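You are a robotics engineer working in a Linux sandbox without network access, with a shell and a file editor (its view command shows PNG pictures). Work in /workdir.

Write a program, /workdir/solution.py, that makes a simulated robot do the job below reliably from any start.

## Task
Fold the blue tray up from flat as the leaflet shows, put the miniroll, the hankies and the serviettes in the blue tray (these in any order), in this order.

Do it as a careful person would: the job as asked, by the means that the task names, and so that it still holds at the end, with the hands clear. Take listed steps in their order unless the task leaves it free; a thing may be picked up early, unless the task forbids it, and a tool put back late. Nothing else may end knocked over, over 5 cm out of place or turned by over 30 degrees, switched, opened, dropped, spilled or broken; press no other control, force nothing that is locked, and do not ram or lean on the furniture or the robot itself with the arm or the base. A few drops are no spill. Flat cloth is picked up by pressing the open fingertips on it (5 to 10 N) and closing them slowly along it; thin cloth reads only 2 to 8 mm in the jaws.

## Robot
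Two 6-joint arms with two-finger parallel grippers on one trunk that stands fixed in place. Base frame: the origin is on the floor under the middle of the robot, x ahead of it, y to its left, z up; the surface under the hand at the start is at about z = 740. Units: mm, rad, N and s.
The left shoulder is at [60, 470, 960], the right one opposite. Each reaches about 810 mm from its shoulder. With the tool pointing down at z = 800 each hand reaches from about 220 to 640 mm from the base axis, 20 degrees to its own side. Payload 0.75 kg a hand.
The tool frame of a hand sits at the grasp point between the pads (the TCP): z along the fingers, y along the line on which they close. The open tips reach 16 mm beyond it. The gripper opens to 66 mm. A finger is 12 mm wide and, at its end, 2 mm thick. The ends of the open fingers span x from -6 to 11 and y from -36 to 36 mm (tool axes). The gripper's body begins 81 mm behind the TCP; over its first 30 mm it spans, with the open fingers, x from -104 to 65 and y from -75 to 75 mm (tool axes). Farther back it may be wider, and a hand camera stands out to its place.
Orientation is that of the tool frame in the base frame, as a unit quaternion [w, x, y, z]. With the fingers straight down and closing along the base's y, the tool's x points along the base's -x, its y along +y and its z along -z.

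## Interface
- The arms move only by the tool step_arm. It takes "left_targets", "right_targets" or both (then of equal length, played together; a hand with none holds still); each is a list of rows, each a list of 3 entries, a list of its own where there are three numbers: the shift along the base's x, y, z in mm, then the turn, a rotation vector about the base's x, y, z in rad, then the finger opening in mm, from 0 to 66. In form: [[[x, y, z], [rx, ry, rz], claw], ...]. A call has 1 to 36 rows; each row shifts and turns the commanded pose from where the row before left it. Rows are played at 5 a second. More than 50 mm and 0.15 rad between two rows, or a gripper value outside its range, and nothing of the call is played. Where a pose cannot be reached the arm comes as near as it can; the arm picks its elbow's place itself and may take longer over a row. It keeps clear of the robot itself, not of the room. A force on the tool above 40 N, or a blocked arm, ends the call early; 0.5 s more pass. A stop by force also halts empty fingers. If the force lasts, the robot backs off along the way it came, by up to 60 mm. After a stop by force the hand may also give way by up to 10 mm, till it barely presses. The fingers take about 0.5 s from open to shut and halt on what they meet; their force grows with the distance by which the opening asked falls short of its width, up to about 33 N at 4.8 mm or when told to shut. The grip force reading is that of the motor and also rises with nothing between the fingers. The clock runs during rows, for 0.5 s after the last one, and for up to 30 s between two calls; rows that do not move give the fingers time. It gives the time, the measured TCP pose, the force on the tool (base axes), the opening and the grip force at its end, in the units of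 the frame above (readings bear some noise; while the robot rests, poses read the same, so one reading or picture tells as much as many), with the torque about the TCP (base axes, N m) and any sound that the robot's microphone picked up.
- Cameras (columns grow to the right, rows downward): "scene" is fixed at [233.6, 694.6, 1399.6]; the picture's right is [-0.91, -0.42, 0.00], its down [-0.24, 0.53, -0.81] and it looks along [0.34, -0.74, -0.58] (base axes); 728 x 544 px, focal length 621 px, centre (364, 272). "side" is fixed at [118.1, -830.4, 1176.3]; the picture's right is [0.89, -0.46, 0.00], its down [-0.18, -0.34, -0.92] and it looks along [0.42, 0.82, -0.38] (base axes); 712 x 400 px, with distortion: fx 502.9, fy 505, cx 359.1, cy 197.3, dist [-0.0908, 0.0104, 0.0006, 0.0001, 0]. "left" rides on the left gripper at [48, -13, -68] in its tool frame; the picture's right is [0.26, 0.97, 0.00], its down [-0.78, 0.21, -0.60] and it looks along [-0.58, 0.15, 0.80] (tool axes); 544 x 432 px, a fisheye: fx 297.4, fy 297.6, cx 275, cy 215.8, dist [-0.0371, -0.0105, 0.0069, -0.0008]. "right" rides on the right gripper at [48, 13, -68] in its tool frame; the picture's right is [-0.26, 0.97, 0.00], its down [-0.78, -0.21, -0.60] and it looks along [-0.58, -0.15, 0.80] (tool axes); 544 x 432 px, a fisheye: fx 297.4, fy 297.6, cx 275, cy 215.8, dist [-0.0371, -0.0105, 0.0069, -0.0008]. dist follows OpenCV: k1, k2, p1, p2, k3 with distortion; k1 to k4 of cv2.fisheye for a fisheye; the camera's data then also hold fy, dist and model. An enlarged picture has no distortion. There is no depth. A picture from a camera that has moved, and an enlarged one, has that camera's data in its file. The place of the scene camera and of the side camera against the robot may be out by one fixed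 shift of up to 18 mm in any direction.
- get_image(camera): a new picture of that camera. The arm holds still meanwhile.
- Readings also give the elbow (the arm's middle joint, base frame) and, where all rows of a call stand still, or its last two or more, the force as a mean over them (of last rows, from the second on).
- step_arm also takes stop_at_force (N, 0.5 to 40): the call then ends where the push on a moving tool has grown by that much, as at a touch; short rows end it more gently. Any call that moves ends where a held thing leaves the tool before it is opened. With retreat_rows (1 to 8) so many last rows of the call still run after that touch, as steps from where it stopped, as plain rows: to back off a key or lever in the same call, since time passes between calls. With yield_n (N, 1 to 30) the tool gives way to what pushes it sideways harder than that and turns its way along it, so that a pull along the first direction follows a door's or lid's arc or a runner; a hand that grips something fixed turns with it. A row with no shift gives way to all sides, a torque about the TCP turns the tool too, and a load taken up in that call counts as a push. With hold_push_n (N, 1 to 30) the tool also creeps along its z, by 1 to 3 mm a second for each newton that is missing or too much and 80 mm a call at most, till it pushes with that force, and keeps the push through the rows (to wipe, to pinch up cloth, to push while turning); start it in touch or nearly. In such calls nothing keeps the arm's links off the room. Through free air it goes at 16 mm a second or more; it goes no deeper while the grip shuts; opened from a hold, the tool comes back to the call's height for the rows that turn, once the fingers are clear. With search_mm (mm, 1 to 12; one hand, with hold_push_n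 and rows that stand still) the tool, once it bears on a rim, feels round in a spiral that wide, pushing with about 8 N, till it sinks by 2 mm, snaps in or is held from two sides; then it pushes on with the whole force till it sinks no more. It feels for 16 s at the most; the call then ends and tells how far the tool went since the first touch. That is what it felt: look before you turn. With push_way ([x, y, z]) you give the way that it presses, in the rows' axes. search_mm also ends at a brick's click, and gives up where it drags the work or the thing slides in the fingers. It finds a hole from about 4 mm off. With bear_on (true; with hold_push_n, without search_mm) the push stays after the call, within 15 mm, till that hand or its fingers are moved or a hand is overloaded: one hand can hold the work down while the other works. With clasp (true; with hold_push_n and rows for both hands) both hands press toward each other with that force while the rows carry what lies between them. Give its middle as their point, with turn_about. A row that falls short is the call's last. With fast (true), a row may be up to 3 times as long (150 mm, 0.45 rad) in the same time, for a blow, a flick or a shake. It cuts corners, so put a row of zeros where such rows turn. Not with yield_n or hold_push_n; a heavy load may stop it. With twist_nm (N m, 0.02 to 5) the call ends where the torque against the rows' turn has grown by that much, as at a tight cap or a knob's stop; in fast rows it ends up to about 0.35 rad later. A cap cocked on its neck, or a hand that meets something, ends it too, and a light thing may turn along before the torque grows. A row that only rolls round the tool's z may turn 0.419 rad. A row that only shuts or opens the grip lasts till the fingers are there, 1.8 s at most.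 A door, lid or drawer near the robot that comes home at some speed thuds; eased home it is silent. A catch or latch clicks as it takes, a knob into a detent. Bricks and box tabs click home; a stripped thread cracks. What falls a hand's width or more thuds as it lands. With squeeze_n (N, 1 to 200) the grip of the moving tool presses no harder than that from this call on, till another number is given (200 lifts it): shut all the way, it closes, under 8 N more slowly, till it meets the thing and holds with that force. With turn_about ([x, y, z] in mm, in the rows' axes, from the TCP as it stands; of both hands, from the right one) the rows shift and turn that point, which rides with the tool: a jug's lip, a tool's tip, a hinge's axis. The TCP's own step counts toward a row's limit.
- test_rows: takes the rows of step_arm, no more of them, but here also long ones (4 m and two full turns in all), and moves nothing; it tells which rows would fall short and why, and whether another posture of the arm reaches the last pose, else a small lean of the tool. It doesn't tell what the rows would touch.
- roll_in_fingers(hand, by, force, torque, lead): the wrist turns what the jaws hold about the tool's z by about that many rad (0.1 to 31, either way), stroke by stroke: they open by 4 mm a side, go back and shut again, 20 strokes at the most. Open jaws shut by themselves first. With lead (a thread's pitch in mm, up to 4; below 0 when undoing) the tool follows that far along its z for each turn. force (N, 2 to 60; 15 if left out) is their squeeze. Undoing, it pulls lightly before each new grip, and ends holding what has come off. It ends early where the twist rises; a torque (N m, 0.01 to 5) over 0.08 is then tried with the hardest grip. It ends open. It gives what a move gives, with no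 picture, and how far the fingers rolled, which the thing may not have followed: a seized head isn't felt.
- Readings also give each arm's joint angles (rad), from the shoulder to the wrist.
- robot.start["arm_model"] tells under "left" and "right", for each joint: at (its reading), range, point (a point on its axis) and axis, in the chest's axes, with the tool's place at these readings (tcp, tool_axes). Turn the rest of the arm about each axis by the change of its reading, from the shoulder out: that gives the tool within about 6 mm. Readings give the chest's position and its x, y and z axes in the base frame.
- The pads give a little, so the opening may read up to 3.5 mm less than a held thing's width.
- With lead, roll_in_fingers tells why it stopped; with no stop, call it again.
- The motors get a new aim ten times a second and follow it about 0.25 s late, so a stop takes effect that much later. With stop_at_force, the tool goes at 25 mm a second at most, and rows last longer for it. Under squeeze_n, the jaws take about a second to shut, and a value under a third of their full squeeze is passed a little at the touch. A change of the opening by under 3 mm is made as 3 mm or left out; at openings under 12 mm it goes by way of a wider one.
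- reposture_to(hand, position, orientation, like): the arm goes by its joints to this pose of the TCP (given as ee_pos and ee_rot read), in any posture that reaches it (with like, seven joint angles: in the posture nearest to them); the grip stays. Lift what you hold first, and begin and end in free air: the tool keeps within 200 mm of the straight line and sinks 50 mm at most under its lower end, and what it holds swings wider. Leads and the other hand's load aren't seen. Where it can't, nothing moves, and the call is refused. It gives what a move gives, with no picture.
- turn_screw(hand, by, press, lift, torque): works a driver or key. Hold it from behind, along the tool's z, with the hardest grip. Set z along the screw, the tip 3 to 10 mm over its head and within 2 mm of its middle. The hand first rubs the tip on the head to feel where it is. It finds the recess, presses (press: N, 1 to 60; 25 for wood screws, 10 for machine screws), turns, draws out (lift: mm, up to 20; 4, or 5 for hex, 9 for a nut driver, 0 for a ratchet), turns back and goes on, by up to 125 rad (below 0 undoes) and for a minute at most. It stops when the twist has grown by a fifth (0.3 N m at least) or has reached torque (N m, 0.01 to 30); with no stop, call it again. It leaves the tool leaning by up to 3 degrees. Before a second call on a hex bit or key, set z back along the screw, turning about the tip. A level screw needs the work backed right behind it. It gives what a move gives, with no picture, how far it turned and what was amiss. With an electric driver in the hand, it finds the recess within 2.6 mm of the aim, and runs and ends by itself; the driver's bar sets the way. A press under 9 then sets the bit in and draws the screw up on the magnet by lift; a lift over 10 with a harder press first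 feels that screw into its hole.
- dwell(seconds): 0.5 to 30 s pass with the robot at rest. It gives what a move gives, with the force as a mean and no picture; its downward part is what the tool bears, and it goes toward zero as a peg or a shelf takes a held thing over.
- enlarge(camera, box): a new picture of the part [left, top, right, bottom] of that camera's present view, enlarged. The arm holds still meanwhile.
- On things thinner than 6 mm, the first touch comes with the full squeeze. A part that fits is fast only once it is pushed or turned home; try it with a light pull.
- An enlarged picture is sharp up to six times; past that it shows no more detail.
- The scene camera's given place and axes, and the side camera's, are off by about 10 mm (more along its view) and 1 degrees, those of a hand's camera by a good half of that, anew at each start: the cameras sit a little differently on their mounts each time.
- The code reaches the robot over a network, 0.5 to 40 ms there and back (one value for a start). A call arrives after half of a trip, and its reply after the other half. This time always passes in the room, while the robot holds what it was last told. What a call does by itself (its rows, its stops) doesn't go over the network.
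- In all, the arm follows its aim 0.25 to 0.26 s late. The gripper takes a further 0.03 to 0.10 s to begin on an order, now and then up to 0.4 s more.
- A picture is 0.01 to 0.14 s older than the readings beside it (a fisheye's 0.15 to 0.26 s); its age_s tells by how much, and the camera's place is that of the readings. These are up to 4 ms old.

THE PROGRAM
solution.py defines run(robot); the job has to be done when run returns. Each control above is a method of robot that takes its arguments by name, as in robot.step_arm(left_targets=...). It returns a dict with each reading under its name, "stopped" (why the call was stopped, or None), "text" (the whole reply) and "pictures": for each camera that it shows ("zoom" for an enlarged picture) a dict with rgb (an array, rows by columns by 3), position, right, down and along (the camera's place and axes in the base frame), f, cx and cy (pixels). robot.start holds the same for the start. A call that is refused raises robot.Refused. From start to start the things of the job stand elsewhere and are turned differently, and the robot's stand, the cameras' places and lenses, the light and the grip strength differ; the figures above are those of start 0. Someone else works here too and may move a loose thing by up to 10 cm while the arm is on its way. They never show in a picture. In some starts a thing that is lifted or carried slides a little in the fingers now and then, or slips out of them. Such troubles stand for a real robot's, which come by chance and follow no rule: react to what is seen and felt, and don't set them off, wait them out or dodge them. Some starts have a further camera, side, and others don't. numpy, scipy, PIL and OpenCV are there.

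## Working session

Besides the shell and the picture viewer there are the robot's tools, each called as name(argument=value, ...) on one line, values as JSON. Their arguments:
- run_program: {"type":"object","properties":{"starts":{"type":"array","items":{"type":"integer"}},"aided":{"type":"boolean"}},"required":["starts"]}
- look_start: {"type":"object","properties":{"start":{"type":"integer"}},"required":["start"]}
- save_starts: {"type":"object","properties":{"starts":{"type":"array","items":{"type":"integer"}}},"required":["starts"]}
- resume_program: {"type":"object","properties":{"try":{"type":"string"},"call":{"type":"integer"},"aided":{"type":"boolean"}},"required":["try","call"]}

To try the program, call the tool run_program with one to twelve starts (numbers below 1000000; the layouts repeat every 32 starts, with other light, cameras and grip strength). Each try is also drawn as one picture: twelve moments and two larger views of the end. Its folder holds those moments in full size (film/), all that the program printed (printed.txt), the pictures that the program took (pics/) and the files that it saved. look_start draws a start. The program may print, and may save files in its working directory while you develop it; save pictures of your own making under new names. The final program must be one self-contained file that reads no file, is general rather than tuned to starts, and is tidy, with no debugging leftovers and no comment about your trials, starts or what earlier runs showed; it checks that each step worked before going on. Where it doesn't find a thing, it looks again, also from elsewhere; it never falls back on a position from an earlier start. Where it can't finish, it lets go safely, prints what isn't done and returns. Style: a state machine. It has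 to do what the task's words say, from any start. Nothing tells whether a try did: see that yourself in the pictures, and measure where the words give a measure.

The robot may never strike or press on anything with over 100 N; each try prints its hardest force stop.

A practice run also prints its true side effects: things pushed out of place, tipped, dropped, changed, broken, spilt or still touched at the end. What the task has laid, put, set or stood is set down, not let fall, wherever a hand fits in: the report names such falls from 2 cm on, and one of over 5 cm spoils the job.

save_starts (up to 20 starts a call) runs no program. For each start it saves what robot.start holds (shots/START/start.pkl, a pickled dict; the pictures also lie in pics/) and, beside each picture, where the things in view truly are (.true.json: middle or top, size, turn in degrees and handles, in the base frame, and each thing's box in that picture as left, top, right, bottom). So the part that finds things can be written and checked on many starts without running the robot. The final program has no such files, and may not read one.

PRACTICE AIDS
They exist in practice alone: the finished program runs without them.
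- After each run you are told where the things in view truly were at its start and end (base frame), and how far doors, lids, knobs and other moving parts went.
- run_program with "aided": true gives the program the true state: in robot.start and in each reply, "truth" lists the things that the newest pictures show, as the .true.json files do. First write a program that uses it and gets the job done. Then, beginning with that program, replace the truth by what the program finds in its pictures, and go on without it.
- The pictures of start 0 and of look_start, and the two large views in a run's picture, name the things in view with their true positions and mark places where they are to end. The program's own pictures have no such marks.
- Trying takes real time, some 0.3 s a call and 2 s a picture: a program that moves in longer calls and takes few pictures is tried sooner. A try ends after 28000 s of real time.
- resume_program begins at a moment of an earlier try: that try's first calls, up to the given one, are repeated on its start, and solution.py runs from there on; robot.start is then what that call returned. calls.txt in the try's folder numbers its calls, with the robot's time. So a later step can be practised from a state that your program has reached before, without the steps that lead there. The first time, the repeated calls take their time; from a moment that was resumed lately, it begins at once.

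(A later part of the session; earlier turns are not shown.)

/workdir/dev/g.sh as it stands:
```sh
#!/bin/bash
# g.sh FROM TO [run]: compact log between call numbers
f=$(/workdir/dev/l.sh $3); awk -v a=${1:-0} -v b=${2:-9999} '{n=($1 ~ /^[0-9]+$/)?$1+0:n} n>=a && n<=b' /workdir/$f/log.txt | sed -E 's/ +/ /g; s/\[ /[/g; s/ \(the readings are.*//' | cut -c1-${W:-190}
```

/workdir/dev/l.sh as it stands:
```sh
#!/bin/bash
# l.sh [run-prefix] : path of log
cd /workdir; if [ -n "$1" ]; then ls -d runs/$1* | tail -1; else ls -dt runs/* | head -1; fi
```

```bash
cd /workdir; dev/g.sh | grep -v "STATE decide\|STATE check\|rise\|press\|descend\|travel\|fold_ear" | sed 's/ | h\[.*//' | head -100
```

```text
203 t253 w0 STATE approach ('ear', ('ear', 1, -1), 'right') 
 SEE tray [408.8 -63.7 -17.9] err [-1.2 0.3 0.1] fw=88/90 bw=89/87 lfe=92/90 lbe=-22/-23 liw=16/15 rfe=-18/-18 rbe=-22/-23 riw=14/14 agree [(80, 0), (50, 0), (91, 6)]
 SEE tray [408.7 -64.0 -18.3] err [-1.3 1.0 -0.3] fw=88/90 bw=88/88 lfe=92/90 lbe=-22/-23 liw=16/15 rfe=-18/-18 rbe=91/92 riw=14/14 agree [(73, 0), (0, 0), (43, 0)]
221 t285 w50 STATE approach ('drag', None, None) 
 SEE tray [408.9 -63.0 -18.1] err [-1.1 2.0 -0.1] fw=88/90 bw=88/88 lfe=91/90 lbe=-22/-23 liw=16/15 rfe=-18/-18 rbe=91/92 row=0/2 riw=14/14 agree [(69, 0), (32, 6), (37, 0)]
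228 t296 w62 STATE drag [370.0 -20.0 5.0] 
 229 t300 drag r[10.6 -98.4 3.3] lag[5.9 1.5 4.2] r1.2 F[-3 -12 18] q0.1 w0.0 p5 l[-103.6 163.4 2.1] lag[1.6 5.8 3.0] r0.8 F[11 -2 13] q0.1 w0.0 p8
 SEE tray [382.7 -18.9 3.2] err [-0.3 2.1 0.2] fw=88/90 bw=88/87 lfe=91/90 lbe=-22/-23 low=-0/2 liw=16/15 rfe=-18/-18 rbe=91/92 row=-0/2 riw=14/14 agree [(85, 0), (34, 1), (34, 0)]
233 t302 w74 STATE approach ('ear', ('ear', -1, -1), 'right') 
 SEE tray [384.4 -20.1 3.7] err [1.4 0.9 0.7] fw=88/90 bw=88/88 lfe=91/90 lbe=-22/-23 low=-0/2 liw=16/15 rfe=-18/-18 rbe=91/92 row=-0/2 riw=14/13 agree [(112, 0), (49, 0), (24, 4)]
 SEE tray [383.6 -22.8 3.2] err [-1.4 0.2 0.2] fw=89/88 bw=88/87 lfe=91/90 lbe=-22/-23 low=0/2 liw=16/14 rfe=89/93 rbe=91/92 row=0/2 riw=14/13 agree [(92, 5), (0, 0), (58, 2)]
250 t327 w115 STATE approach ('ear', ('ear', 1, 1), 'left') 
 SEE tray [385.0 -23.2 3.4] err [-1.0 -0.2 0.4] fw=89/89 bw=88/87 lfe=91/90 lbe=-22/-24 liw=16/14 rfe=89/93 rbe=91/92 row=-0/2 riw=14/13 agree [(86, 3), (109, 3), (48, 0)]
 SEE tray [388.2 -21.3 4.4] err [2.2 0.7 1.4] fw=89/89 bw=87/88 lfe=91/90 lbe=92/92 low=0/2 liw=16/14 rfe=89/93 rbe=91/92 row=0/2 riw=14/13 agree [(97, 0), (43, 0), (0, 0)]
268 t359 w174 STATE approach ('end', ('inner', 1), 'left') 
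271 t363 w181 STATE close_end 
 272 t364 close_end l[-0.3 218.7 9.7] lag[-0.3 1.4 -0.4] r0.4 F[0 0 3] q0.2 w65.9 fw=89 bw=87 lfe=91 lbe=92 liw=16 rfe=89 rbe=91 riw=14
 273 t368 close_end l[0.2 178.1 62.4] lag[0.2 2.9 -2.1] r0.7 F[1 1 -6] q0.2 w65.9 fw=89 bw=87 lfe=91 lbe=92 low=12 lwt=10 liw=33 rfe=89 rbe=91 riw=14
 274 t372 close_end l[1.9 43.0 113.3] lag[1.9 2.7 2.0] r0.3 F[-6 10 1] q0.1 w65.9 fw=89 bw=87 lfe=91 lbe=92 low=90 lwt=10 liw=33 rfe=89 rbe=91 riw=14
 275 t375 close_end l[1.2 151.2 61.2] lag[1.2 0.8 -0.2] r0.4 F[-5 5 2] q0.2 w65.9 fw=89 bw=87 lfe=91 lbe=92 low=42 liw=18 rfe=89 rbe=91 riw=14
 276 t378 close_end l[-0.3 67.1 85.7] lag[-0.3 -0.0 -2.1] r0.6 F[-6 12 2] q0.1 w65.9 p3 fw=89 bw=87 lfe=91 lbe=92 low=90 lwt=9 liw=27 rfe=89 rbe=91 riw=14
 277 t380 close_end l[-0.6 56.5 72.3] lag[-0.6 0.8 -2.5] r0.3 F[-5 7 6] q0.1 w65.9 p4 fw=89 bw=87 lfe=91 lbe=92 low=90 lwt=51 liw=37 rfe=89 rbe=91 riw=14
 278 t382 close_end l[-0.5 59.9 58.3] lag[-0.5 4.3 1.4] r1.4 F[-8 7 12] q0.2 w65.9 p4 fw=89 bw=87 lfe=91 lbe=92 low=87 lwt=88 liw=38 rfe=89 rbe=91 riw=14
 279 t384 close_end l[1.2 81.6 120.5] lag[1.2 2.6 0.5] r0.4 F[1 -1 -5] q0.2 w65.9 fw=89 bw=87 lfe=91 lbe=90 low=48 lwt=45 liw=18 rfe=89 rbe=91 riw=14
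 280 t386 close_end l[1.6 165.5 101.0] lag[1.6 0.5 1.9] r0.4 F[1 -1 3] q0.2 w65.9 fw=89 bw=87 lfe=91 lbe=90 low=49 lwt=47 liw=19 rfe=89 rbe=91 riw=14
 281 t390 close_end l[0.5 93.3 51.3] lag[0.5 1.8 -0.2] r0.6 F[-5 8 4] q0.3 w65.9 p1 fw=89 bw=87 lfe=91 lbe=90 low=90 lwt=81 liw=29 rfe=89 rbe=91 riw=14
 282 t391 close_end l[0.7 93.9 32.7] lag[0.7 1.0 0.6] r0.5 F[1 -3 4] q0.1 w44.6 p1 fw=89 bw=87 lfe=90 lbe=89 low=88 lwt=95 liw=42 rfe=89 rbe=91 riw=14
 283 t392 close_end l[0.2 98.0 25.1] lag[0.2 1.0 0.8] r0.8 F[2 -4 5] q0.2 w33.8 p1 fw=89 bw=87 lfe=90 lbe=90 low=89 lwt=98 liw=54 rfe=89 rbe=91 riw=14
 284 t393 close_end l[0.4 101.6 25.5] lag[0.4 -1.4 4.5] r0.9 F[5 -7 -1] q0.2 w16.6 fw=89 bw=87 lfe=90 lbe=90 low=89 lwt=80 liw=88 rfe=89 rbe=91 riw=14
 285 t395 close_end l[0.4 102.0 25.6] lag[0.4 -3.0 4.6] r1.1 F[4 -6 -5] q0.2 w16.6 fw=89 bw=87 lfe=90 lbe=90 low=89 lwt=79 liw=90 rfe=89 rbe=91 riw=14
 286 t396 close_end l[0.4 102.0 25.7] lag[0.4 -3.0 4.7] r1.1 F[5 -9 -5] q0.2 w16.6 fw=89 bw=87 lfe=90 lbe=90 low=89 lwt=79 liw=91 rfe=89 rbe=91 riw=14
 287 t398 close_end l[0.6 101.7 21.0] lag[0.6 -3.3 5.0] r0.9 F[-2 3 10] q0.1 w17.6 fw=89 bw=87 lfe=90 lbe=90 low=89 lwt=79 liw=91 rfe=89 rbe=91 riw=14
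 288 t399 close_end l[1.0 101.4 19.5] lag[1.0 -3.6 8.5] r1.2 F[-1 0 14] q0.3 w17.6 fw=89 bw=87 lfe=90 lbe=90 low=89 lwt=78 liw=91 rfe=89 rbe=91 riw=14
 289 t400 close_end l[0.8 101.9 19.5] lag[0.8 -3.1 2.5] r1.0 F[4 -8 -1] q0.3 w17.6 fw=89 bw=87 lfe=90 lbe=90 low=89 lwt=77 liw=93 rfe=89 rbe=91 riw=14
 290 t402 close_end l[0.8 101.7 15.8] lag[0.8 -3.3 5.8] r1.1 F[-3 3 9] q0.1 w17.6 fw=89 bw=87 lfe=90 lbe=90 low=89 lwt=77 liw=93 rfe=89 rbe=91 riw=14
 291 t403 close_end l[0.8 101.6 15.6] lag[0.8 -3.4 5.6] r1.1 F[-3 2 8] q0.1 w17.6 fw=89 bw=87 lfe=90 lbe=90 low=89 lwt=77 liw=93 rfe=89 rbe=91 riw=14
 292 t405 close_end l[1.0 100.8 15.3] lag[1.0 -4.2 5.3] r1.3 F[-1 1 -1] q0.2 w36.0 fw=89 bw=87 lfe=90 lbe=89 low=88 lwt=76 liw=84 rfe=89 rbe=91 riw=14
 SEE tray [388.6 -18.7 4.5] err [1.6 2.3 1.5] fw=89/89 bw=87/88 lfe=89/90 lbe=89/92 low=50/51 lwt=52/58 liw=55/49 rfe=89/93 rbe=91/92 row=0/2 riw=14/13 agree [(126, 1), (25, 0), (0, 2)]
296 t407 w256 STATE approach ('end', ('inner', 1), 'left') 
299 t411 w261 STATE close_end 
 300 t412 close_end l[0.9 167.3 119.8] lag[0.9 0.3 -0.2] r0.3 F[0 0 4] q0.2 w65.9 fw=89 bw=87 lfe=89 lbe=89 low=50 lwt=52 liw=55 rfe=89 rbe=91 riw=14
 301 t413 close_end l[1.5 165.3 99.0] lag[1.5 0.3 -0.1] r0.3 F[0 -1 2] q0.2 w65.9 fw=89 bw=87 lfe=89 lbe=89 low=50 lwt=52 liw=55 rfe=89 rbe=91 riw=14
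 302 t416 close_end l[2.3 96.2 57.8] lag[2.3 4.7 6.3] r0.9 F[-10 16 16] q0.7 w65.9 p1 fw=88 bw=87 lfe=90 lbe=89 low=49 lwt=81 liw=36 rfe=89 rbe=91 riw=14
 !! stopped in row 3 (left hand): the force on the tool passed its limit at 40 N
 303 t417 close_end l[3.6 99.2 59.0] lag[0.0 0.0 0.0] r0.0 F[0 -1 8] q0.2 w51.8 fw=88 bw=87 lfe=106 lbe=89 low=52 lwt=86 liw=30 rfe=89 rbe=91 riw=14
303 t417 w270 STATE recover 
 304 t419 open_hands l[3.7 98.3 58.8] lag[0.2 -0.9 -0.1] r0.3 F[4 -6 0] q0.3 w61.6 r[-2.3 -44.8 4.2] lag[0.7 0.4 0.5] r0.2 F[1 2 1] q0.3 w65.9
 SEE tray [389.1 -17.4 4.3] err [2.1 4.6 1.3] fw=88/89 bw=87/88 lfe=92/90 lbe=92/92 low=48/55 lwt=52/54 liw=46/57 rfe=89/93 rbe=91/92 row=0/2 riw=14/13 agree [(108, 5), (25, 2), (49, 0)] | h
308 t421 w279 STATE approach ('end', ('inner', 1), 'left') 
 SEE tray [389.5 -17.1 4.2] err [2.5 4.9 1.2] fw=88/89 bw=87/88 lfe=92/90 lbe=92/92 low=48/54 lwt=52/54 liw=46/57 rfe=89/93 rbe=91/92 row=0/2 riw=14/13 agree [(84, 5), (16, 0), (45, 1)]
316 t429 w289 STATE close_end 
 317 t430 close_end l[-1.2 168.9 116.7] lag[-1.2 1.9 -3.3] r0.4 F[-3 3 1] q0.2 w65.9 fw=88 bw=87 lfe=92 lbe=92 low=48 lwt=52 liw=46 rfe=89 rbe=91 riw=14
 318 t431 close_end l[-1.2 164.9 99.1] lag[-1.2 -0.1 0.0] r0.2 F[1 -1 4] q0.2 w65.9 fw=88 bw=87 lfe=91 lbe=92 low=48 lwt=52 liw=46 rfe=89 rbe=91 riw=14
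 319 t434 close_end l[-0.2 92.3 50.4] lag[-0.2 0.9 -1.1] r0.6 F[-5 7 6] q0.3 w65.9 p1 fw=88 bw=91 lfe=91 lbe=105 low=72 lwt=54 liw=63 rfe=89 rbe=91 riw=14
 320 t436 close_end l[0.7 91.4 42.0] lag[0.7 -1.4 9.9] r1.4 F[-4 6 19] q0.3 w56.9 p1 fw=89 bw=90 lfe=96 lbe=97 low=75 lwt=9 liw=110 rfe=89 rbe=91 riw=14
 321 t437 close_end l[1.2 88.2 37.3] lag[1.2 -8.8 13.0] r2.0 F[-2 -3 18] q0.3 w54.7 p1 fw=90 bw=90 lfe=103 lbe=92 low=78 lwt=6 liw=113 rfe=89 rbe=91 riw=14
 322 t439 close_end l[1.3 88.1 37.0] lag[1.3 -14.9 16.0] r3.1 F[8 -14 4] q0.2 w54.4 fw=90 bw=90 lfe=98 lbe=92 low=78 lwt=6 liw=114 rfe=89 rbe=91 riw=14
 323 t440 close_end l[1.0 88.7 36.8] lag[1.0 -16.3 15.8] r3.3 F[8 -16 4] q0.1 w54.7 fw=90 bw=90 lfe=93 lbe=91 low=77 lwt=10 liw=110 rfe=89 rbe=91 riw=14
 324 t441 close_end l[0.6 89.5 36.8] lag[0.6 -15.5 15.8] r3.2 F[4 -11 2] q0.4 w56.5 fw=90 bw=90 lfe=91 lbe=89 low=76 lwt=21 liw=99 rfe=89 rbe=91 riw=14
 !! stopped in row 4 (left hand): the held thing left the tool; the commanded pose is now the measured one
 326 t444 close_end l[-2.1 104.0 13.4] lag[-2.1 -1.0 -2.6] r1.0 F[5 -9 -6] q0.2 w53.3 fw=89 bw=90 lfe=88 lbe=88 low=64 lwt=36 liw=75 rfe=89 rbe=91 riw=14
 327 t445 close_end l[-1.6 107.1 7.7] lag[-1.6 2.1 -3.3] r1.0 F[-3 5 7] q0.1 w52.2 fw=89 bw=90 lfe=88 lbe=88 low=60 lwt=33 liw=86 rfe=89 rbe=91 riw=14
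 328 t446 close_end l[-3.4 108.6 9.9] lag[-3.4 3.6 -7.1] r1.2 F[3 -5 -8] q0.3 w52.2 fw=89 bw=90 lfe=88 lbe=88 low=59 lwt=32 liw=86 rfe=89 rbe=91 riw=14
 329 t448 close_end l[-1.2 106.5 8.1] lag[-1.2 1.5 -1.9] r0.3 F[-5 6 6] q0.3 w52.2 fw=89 bw=90 lfe=88 lbe=88 low=58 lwt=33 liw=86 rfe=89 rbe=91 riw=14
 330 t449 close_end l[-1.3 106.5 8.1] lag[-1.3 1.5 -1.9] r0.3 F[-4 6 6] q0.3 w52.2 fw=89 bw=90 lfe=88 lbe=88 low=58 lwt=33 liw=86 rfe=89 rbe=91 riw=14
 331 t451 close_end l[-1.3 107.0 8.2] lag[-1.3 2.0 -1.8] r0.4 F[-2 4 0] q0.2 w41.4 fw=89 bw=90 lfe=88 lbe=88 low=53 lwt=29 liw=68 rfe=89 rbe=91 riw=14
 !! stopped in row 4 (left hand): the held thing left the tool; the commanded pose is now the measured one
 SEE tray [392.8 -33.3 5.8] err [-0.2 1.7 0.8] fw=88/90 bw=90/89 lfe=87/90 lbe=88/92 low=50/52 lwt=24/34 liw=50/39 rfe=89/93 rbe=91/92 row=0/2 riw=14/13 agree [(109, 1), (24, 1), (1, 0)] | h
336 t454 w330 STATE approach ('end', ('inner', 1), 'left') 
339 t458 w333 STATE close_end 
 340 t459 close_end l[0.3 167.3 119.7] lag[0.3 0.3 -0.3] r0.3 F[0 0 3] q0.2 w65.9 fw=88 bw=90 lfe=87 lbe=88 low=50 lwt=24 liw=50 rfe=89 rbe=91 riw=14
 341 t460 close_end l[0.9 164.8 98.6] lag[0.9 -0.2 -0.5] r0.2 F[0 -1 3] q0.2 w65.9 fw=88 bw=90 lfe=87 lbe=88 low=50 lwt=24 liw=50 rfe=89 rbe=91 riw=14
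 342 t463 close_end l[0.7 94.3 49.1] lag[0.7 2.8 -2.4] r0.5 F[-4 7 2] q0.2 w65.9 p1 fw=88 bw=90 lfe=87 lbe=88 low=33 lwt=38 liw=65 rfe=89 rbe=91 riw=14
 343 t464 close_end l[0.9 94.6 30.6] lag[0.9 1.7 -1.5] r0.6 F[0 0 4] q0.3 w43.9 p1 fw=86 bw=89 lfe=71 lbe=86 low=16 lwt=43 liw=70 rfe=89 rbe=90 riw=14
 344 t465 close_end l[1.6 99.9 22.3] lag[1.6 2.9 -2.1] r0.8 F[0 -2 4] q0.2 w34.2 p1 fw=85 bw=89 lfe=74 lbe=86 low=25 lwt=34 liw=62 rfe=89 rbe=90 riw=14
 345 t467 close_end l[1.4 98.0 29.5] lag[1.4 -5.0 8.5] r1.0 F[6 -9 1] q0.2 w9.4 fw=83 bw=89 lfe=75 lbe=86 low=32 lwt=60 liw=11 rfe=88 rbe=90 riw=14
 346 t468 close_end l[1.3 99.2 28.1] lag[1.3 -5.8 7.1] r1.1 F[6 -10 0] q0.1 w9.7 fw=83 bw=89 lfe=75 lbe=86 low=30 lwt=59 liw=13 rfe=88 rbe=90 riw=14
 347 t469 close_end l[1.3 100.5 27.2] lag[1.3 -4.5 6.2] r0.9 F[5 -9 -2] q0.2 w10.4 fw=83 bw=89 lfe=75 lbe=86 low=28 lwt=54 liw=20 rfe=88 rbe=90 riw=14
 348 t470 close_end l[2.1 104.8 15.6] lag[2.1 -0.2 -0.4] r0.2 F[2 -2 4] q0.2 w11.9 fw=83 bw=89 lfe=75 lbe=86 low=15 lwt=60 liw=29 rfe=88 rbe=90 riw=14
 349 t472 close_end l[2.4 104.5 13.3] lag[2.4 -0.5 2.3] r0.4 F[1 1 5] q0.1 w11.9 fw=83 bw=89 lfe=75 lbe=86 low=13 lwt=62 liw=30 rfe=88 rbe=90 riw=14
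 !! stopped in row 4 (left hand): the held thing left the tool; the commanded pose is now the measured one
 351 t474 close_end l[1.5 105.6 17.4] lag[1.5 0.6 0.4] r0.1 F[1 -1 2] q0.1 w7.6 fw=83 bw=89 lfe=75 lbe=86 low=15 lwt=48 liw=36 rfe=88 rbe=90 riw=14
 352 t476 close_end l[-0.7 108.5 6.9] lag[-0.7 3.5 -3.1] r1.0 F[-3 4 4] q0.2 w5.8 fw=83 bw=89 lfe=75 lbe=86 low=4 lwt=48 liw=41 rfe=88 rbe=90 riw=14
 353 t477 close_end l[-0.7 108.5 6.7] lag[-0.7 3.5 -3.3] r1.0 F[-2 4 4] q0.1 w5.8 fw=83 bw=89 lfe=75 lbe=86 low=4 lwt=48 liw=41 rfe=88 rbe=90 riw=14
 354 t480 close_end l[-0.8 108.3 6.6] lag[-0.8 3.3 -3.4] r1.0 F[-3 3 0] q0.3 w35.6 fw=83 bw=89 lfe=75 lbe=86 low=4 lwt=35 liw=42 rfe=88 rbe=90 riw=14
 SEE tray [394.0 -56.3 6.1] err [-10.0 45.7 -0.9] fw=83/90 bw=89/88 lfe=75/90 lbe=86/92 low=17/80 lwt=35/84 liw=42/96 rfe=88/93 rbe=90/92 row=-0/2 riw=14/13 agree [(98, 8), (11, 3), (0, 1)] 
358 t482 w368 STATE approach ('end', ('inner', -1), 'right') 
 SEE tray [393.5 -55.2 6.6] err [-10.5 46.8 -0.4] fw=83/89 bw=89/86 lfe=75/90 lbe=86/92 low=17/79 lwt=35/83 liw=42/96 rfe=88/93 rbe=90/92 row=-0/3 riw=14/13 agree [(111, 11), (30, 5), (41, 2
367 t494 w385 STATE close_end 
 368 t495 close_end r[2.7 -218.3 13.0] lag[2.7 -0.7 3.2] r0.7 F[3 0 8] q0.3 w65.2 fw=80 bw=88 lfe=56 lbe=77 low=19 lwt=35 liw=42 rfe=88 rbe=90 row=-73 rwt=9 riw=33
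 369 t499 close_end r[-1.3 -174.2 64.0] lag[-1.3 1.0 -0.5] r0.7 F[1 -1 -6] q0.2 w64.8 fw=78 bw=88 lfe=54 lbe=70 low=18 lwt=35 liw=42 rfe=93 rbe=90 row=-43 riw=16
 370 t503 close_end r[-2.0 -38.2 110.7] lag[-2.0 2.1 -0.6] r0.5 F[-7 -6 -1] q0.3 w64.8 fw=75 bw=86 lfe=57 lbe=70 low=18 lwt=35 liw=42 rfe=90 rbe=90 row=-43 riw=16
 371 t506 close_end r[-3.4 -150.1 60.8] lag[-3.4 0.2 -0.5] r1.0 F[-6 -2 2] q0.2 w64.8 fw=79 bw=86 lfe=46 lbe=65 low=14 lwt=35 liw=42 rfe=72 rbe=90 row=-42 riw=16
 372 t509 close_end r[-7.1 -56.2 85.8] lag[-7.1 10.9 -2.0] r1.7 F[-7 -6 1] q0.2 w64.8 p3 fw=76 bw=86 lfe=49 lbe=65 low=14 lwt=35 liw=42 rfe=129 rbe=90 row=-42 riw=16
 373 t511 close_end r[-3.3 -56.6 66.9] lag[-3.3 -0.9 -7.9] r1.6 F[-7 -6 2] q0.1 w64.8 p4 fw=76 bw=86 lfe=49 lbe=64 low=14 lwt=35 liw=42 rfe=128 rbe=90 row=-42 riw=16
 374 t513 close_end r[2.9 -66.7 51.3] lag[2.9 -11.1 -5.6] r1.9 F[-3 -3 3] q0.1 w64.4 p4 fw=77 bw=86 lfe=46 lbe=63 low=13 lwt=35 liw=42 rfe=124 rbe=90 row=-42 riw=16
 375 t515 close_end r[-1.0 -77.6 120.0] lag[-1.0 1.4 0.0] r0.5 F[1 0 -5] q0.2 w64.8 fw=75 bw=86 lfe=49 lbe=63 low=13 lwt=35 liw=42 rfe=90 rbe=90 row=-42 riw=16
 376 t517 close_end r[0.3 -163.3 98.6] lag[0.3 1.8 -0.4] r0.6 F[1 0 3] q0.2 w64.8 fw=75 bw=86 lfe=49 lbe=62 low=13 lwt=35 liw=42 rfe=90 rbe=90 row=-42 riw=16
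 377 t521 close_end r[-1.7 -93.3 50.3] lag[-1.7 -1.8 -1.3] r0.8 F[-7 -5 2] q0.2 w65.2 p1 fw=75 bw=86 lfe=48 lbe=62 low=13 lwt=35 liw=42 rfe=114 rbe=90 row=-42 riw=16
 378 t522 close_end r[-0.7 -95.6 29.6] lag[-0.7 -2.7 -2.5] r0.9 F[1 1 2] q0.3 w44.3 p1 fw=74 bw=82 lfe=38 lbe=45 low=11 lwt=34 liw=42 rfe=127 rbe=92 row=-17 rwt=2 riw=16
```

```bash
cd /workdir; ls; ls src dev; wc -l src/*
```

```text
dev
my
pics
runs
shots
solution.py
src
start0
dev:
b.sh
c1.py
c2.py
d0.py
e1.py
e10.py
e11.py
e12.py
e13.py
e14.py
e15.py
e16.py
e17.py
e18.py
e19.py
e2.py
e20.py
e3.py
e4.py
e5.py
e6.py
e7.py
e8.py
e9.py
g.sh
geo.py
hull.py
id.py
id2.py
j1.py
j2.py
kin.py
l.sh
lay.py
lay2.py
lib0.py
m0.py
m1.py
m2.py
m3.py
mk.sh
mont.py
ops.py
p.sh
t1.py
t2.py
t3.py
t4.py
t5.py
t6.py
t7.py
t8.py
v1.py
v2.py
v3.py
v4.py
v5.py
v6.py
v7.py
v8.py
vis.py
wrap.py
x1.py

src:
a_arm.py
b_see.py
c_things.py
d_steps.py
e_hands.py
f_job.py
  265 src/a_arm.py
  365 src/b_see.py
  133 src/c_things.py
  283 src/d_steps.py
  171 src/e_hands.py
  456 src/f_job.py
 1673 total
```

```bash
cd /workdir; cat src/a_arm.py
```

```text
"""Folds a card tray up from its flat blank and packs a roll and two packs into it.

Lengths are in mm and forces in N; angles are in degrees where poses of the job are
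named and in radians inside the kinematics. The tray's own axes are X across it (away
from the robot) and Y along it (to the left).
"""
import collections
import itertools

import cv2
import numpy as np
from scipy import ndimage
from scipy.spatial.transform import Rotation

rad, deg = np.radians, np.degrees
X, Y, Z = np.eye(3)
NO_PUSH = np.zeros(3)
TABLE = 740.0
SIDE = {"left": 1, "right": -1}
OTHER = {"left": "right", "right": "left"}
HAND_AT = {1: "left", -1: "right"}


# ---------------------------------------------------------------- geometry

def norm(v):
    return float(np.linalg.norm(v))


def unit(v):
    return np.asarray(v, float) / max(norm(v), 1e-9)


def turn(v):
    """Rotation matrix of a rotation vector."""
    return cv2.Rodrigues(np.asarray(v, float))[0]


def turn_of(R):
    return Rotation.from_matrix(R).as_rotvec()


def level(angle):
    """Level unit vector at an angle from the x axis."""
    return np.array([np.cos(angle), np.sin(angle), 0.0])


def wrapped(angle, period):
    return (angle + period / 2) % period - period / 2


def posture(back, lean=0.0, tilt=0.0):
    """Hand pointing down with its x axis along the level direction `back`; the fingers
    swing by `lean` degrees toward that axis and by `tilt` degrees along the jaws' line."""
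    return np.c_[back, np.cross(-Z, back), -Z] @ turn(-X * rad(tilt)) @ turn(Y * rad(lean))


# ---------------------------------------------------------------- arms

JOINTS = [0, 1, 3, 4, 5, 6]
UPPER_ARM, FOREARM, WRIST_TO_TCP, CRANK = 305.9, 300.0, 199.8, 0.1974
TOOL_AXES = np.array([[0, 0, 1], [0, 1, 0], [-1, 0, 0.0]])
STIFFNESS = np.array([60, 140, 170, 15, 30, 10.0])
FINGERTIP = np.array([0, 0, 16.0])
WRIST_TO_TIP = WRIST_TO_TCP + FINGERTIP[2]
REACH, WRIST_ROLL = 583.0, 2.92
SHOULDER = {name: np.array([60, 470 * side, 960.0]) for name, side in SIDE.items()}


class Arm:
    """One arm: its kinematics, its errors as far as known, and the plan it follows.

    Plans are made for the true hand. `offset` (true minus read joint angles) and a model
    of how the soft joints come to rest off their aim turn them into commands.
    """

    def __init__(self, name, reading):
        self.name = name
        self.mirror = -SIDE[name]
        self.shoulder = SHOULDER[name]
        self.offset = np.zeros(6)
        self.point = FINGERTIP
        self.jaws = min(reading[name + "_grip_width"], 66)
        self.read(reading)
        self.restart()

    def chain(self, q):
        """TCP, tool axes, joint axes and a point on each joint's axis."""
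        m = self.mirror
        A = turn(Z * m * q[0])
        elbow = self.shoulder + A @ turn(Y * (q[1] + CRANK)) @ Z * UPPER_ARM
        B = A @ turn(Y * (q[1] + q[2] - np.pi / 2))
        wrist = elbow + B[:, 0] * FOREARM
        C = B @ turn(X * m * q[3])
        D = C @ turn(Y * q[4])
        R = D @ turn(X * m * q[5]) @ TOOL_AXES
        axes = np.array([m * Z, A[:, 1], A[:, 1], m * B[:, 0], C[:, 1], m * D[:, 0]])
        points = np.array([self.shoulder, self.shoulder, elbow, wrist, wrist, wrist])
        return wrist + R[:, 2] * WRIST_TO_TCP, R, axes, points

    def solve(self, tcp, R, near=None):
        """Joint angles for a pose of the TCP, the wrist's nearest to `near`."""
        w = tcp - R[:, 2] * WRIST_TO_TCP - self.shoulder
        d = min(norm(w), UPPER_ARM + FOREARM - 0.01)
        pan = np.arctan2(w[1], w[0])
        lift = np.arctan2(np.hypot(w[0], w[1]), w[2]) - np.arccos(
            (UPPER_ARM ** 2 + d * d - FOREARM ** 2) / (2 * UPPER_ARM * d))
        bend = np.arccos((d * d - UPPER_ARM ** 2 - FOREARM ** 2) / (2 * UPPER_ARM * FOREARM))
        M = (turn(Z * pan) @ turn(Y * (lift + bend - np.pi / 2))).T @ R @ TOOL_AXES.T
        m = self.mirror
        q = np.array([m * pan, lift - CRANK, bend + CRANK, m * np.arctan2(M[1, 0], -M[2, 0]),
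                      np.arccos(np.clip(M[0, 0], -1, 1)), m * np.arctan2(M[0, 1], M[0, 2])])
        if near is None:
            return q
        options = [q, q * [1, 1, 1, 1, -1, 1] + [0, 0, 0, np.pi, 0, np.pi]]
        for option in options:
            option[3:] = near[3:] + wrapped(option[3:] - near[3:], 2 * np.pi)
        return min(options, key=lambda option: abs(option - near).sum())

    def reachable(self, tip, R, reach=REACH):
        """The place nearest to `tip`, at its height, that the fingertips reach with ease."""
        w = tip - R[:, 2] * WRIST_TO_TIP - self.shoulder
        excess = np.hypot(w[0], w[1]) - np.sqrt(reach ** 2 - w[2] ** 2)
        return tip - unit(w * [1, 1, 0]) * max(excess, 0)

    def read(self, reading):
        w, x, y, z = reading[self.name + "_ee_rot"]
        self.read_pose = (np.array(reading[self.name + "_ee_pos"]),
                          Rotation.from_quat([x, y, z, w]).as_matrix())
        self.read_q = self.solve(*self.read_pose, np.array(reading[self.name + "_joint angles"])[JOINTS])
        self.force = np.array(reading[self.name + "_contact_force"])
        self.torque = np.array(reading[self.name + "_ft_torque"])
        self.width = reading[self.name + "_grip_width"]
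        self.grip_force = reading[self.name + "_finger_force"]

    def where(self, point=None):
        """Where a point of the hand (the working point, if none is given) truly is."""
        tcp, R = self.chain(self.read_q + self.offset)[:2]
        return tcp + R @ (self.point if point is None else point)

    def axes(self):
        return self.chain(self.read_q + self.offset)[1]

    def lag(self):
        return self.where() - self.tip

    def stretch(self, tip, R):
        """Distance from the shoulder to the wrist at a pose of the fingertips."""
        return norm(tip - R[:, 2] * WRIST_TO_TIP - self.shoulder)

    def restart(self, push=NO_PUSH):
        """Plans on from the measured pose, in which the robot holds the arm after a stop."""
        self.q = self.read_q + self.offset
        self.tip, self.R = self.where(), self.axes()
        self.push = push
        self.heading = np.zeros(6)
        self.sent = self.chain(self.read_q - self.give())[:2]

    def work_with(self, point):
        """Makes another point of the hand the one that waypoints place."""
        self.tip = self.tip + self.R @ (point - self.point)
        self.point = np.array(point, float)

    def give(self):
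        """How far the joints rest from their aim: by weight, friction and the planned push."""
        tcp, R, axes, points = self.chain(self.q)
        torque = lambda at, force: np.cross(axes, at - points) @ force / 1000
        weight = (torque(points[2], -2.8 * Z) * [1, 1, 0, 0, 0, 0] + torque(points[3], -2.5 * Z)
                  + torque(tcp + R @ [-15, 0, -115], -2.1 * Z))
        play = np.array([1.7, 5.2 * abs(weight[1]), 6.8, 2, 4, 2]) * 1e-3
        return (weight - torque(self.tip, self.push)) / STIFFNESS - play * self.heading

    def plan(self, waypoints, speed, rate):
        """Cuts waypoints (tip, axes, jaws, push; None keeps a value) into rows."""
        now, steps = [self.tip, self.R, self.jaws, self.push], []
        for waypoint in waypoints:
            goal = [old if new is None else new
                    for old, new in itertools.zip_longest(now, waypoint)]
            shift, swing, gain = goal[0] - now[0], turn_of(goal[1] @ now[1].T), goal[3] - now[3]
            count = max(1, norm(shift) / speed, norm(swing) / rate, norm(gain) / 3)
            by_joints = norm(swing) > 0.6
            if by_joints:
                begin = self.solve(now[0] - now[1] @ self.point, now[1], None if steps else self.q)
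                change = self.solve(goal[0] - goal[1] @ self.point, goal[1]) - begin
                count = max(count, norm(change[3:]) / rate)
            count = int(np.ceil(count))
            for part in np.arange(1, count + 1) / count:
                R = self.chain(begin + change * part)[1] if by_joints else turn(swing * part) @ now[1]
                jaws = goal[2] if min(now[2], goal[2]) < 12 else round(now[2] + (goal[2] - now[2]) * part)
                steps.append((now[0] + shift * part, R, jaws, now[3] + gain * part))
            now = goal
        return steps

    def row(self, step):
        self.tip, self.R, self.jaws, self.push = step
        q = self.solve(self.tip - self.R @ self.point, self.R, self.q)
        self.heading = np.clip(self.heading + (q - self.q) / 0.002, -1, 1)
        self.q = q
        tcp, R = self.chain(q - self.offset - self.give())[:2]
        shift, swing = tcp - self.sent[0], turn_of(R @ self.sent[1].T)
        shift = unit(shift) * min(norm(shift), 49.5)
        swing = unit(swing) * min(norm(swing), 0.149)
        self.sent = self.sent[0] + shift, turn(swing) @ self.sent[1]
        return [shift.tolist(), swing.tolist(), float(self.jaws)]

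    def learn(self):
        """At rest in free air: takes most of the miss into the next commands."""
        tcp, R = self.chain(self.q - self.offset)[:2]
        self.sent = (self.sent[0] + 0.6 * (self.read_pose[0] - tcp),
                     turn(0.6 * turn_of(self.read_pose[1] @ R.T)) @ self.sent[1])


class Jolt(Exception):
    """A move was cut short, by the force limit or by a carried thing slipping out."""


class Body:
    """Both arms, moved together along waypoints."""

    def __init__(self, robot):
        self.robot = robot
        self.arms = {name: Arm(name, robot.start) for name in SIDE}
        self.clicks = 0
        self.carrying = False

    def take(self, reply):
        for arm in self.arms.values():
            arm.read(reply)
        self.clicks += sum(line.count("click") for line in reply["text"].split("\n") if "heard" in line)

    def go(self, paths, speed=35, rate=0.14, rest=0, free=False, **options):
        """Follows the waypoints of each hand in `paths`, `speed` mm and `rate` rad a row."""
        plans = {name: self.arms[name].plan(path, speed, rate) for name, path in paths.items()}
        length = max(map(len, plans.values())) + rest
        for plan in plans.values():
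            plan += plan[-1:] * (length - len(plan))
        done = 0
        while done < length:
            rows = {name + "_targets": [self.arms[name].row(step) for step in plan[done:done + 36]]
                    for name, plan in plans.items()}
            reply = self.robot.step_arm(**rows, **options)
            self.take(reply)
            slipped = "left the tool" in reply["text"]
            if reply["stopped"] and not slipped:
                for arm in self.arms.values():
                    arm.restart()
                raise Jolt(reply["stopped"])
            reached = done + 36
            for name, plan in plans.items():
                arm = self.arms[name]
                if reply["stopped"] or name + " hand out of reach" in reply["text"]:
                    arm.restart(NO_PUSH if reply["stopped"] else arm.push)
                    free = False
                if reply["stopped"]:
                    gaps = [norm(tip - arm.tip) + 100 * norm(R - arm.R) for tip, R, *_ in plan[done:done + 36]]
                    reached = min(reached, done + 1 + int(np.argmin(gaps)))
            if slipped and self.carrying:
                raise Jolt(reply["stopped"])
            done = reached
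        if free:
            for name in plans:
                self.arms[name].learn()

    def dwell(self, seconds):
        self.take(self.robot.dwell(seconds=seconds))
```

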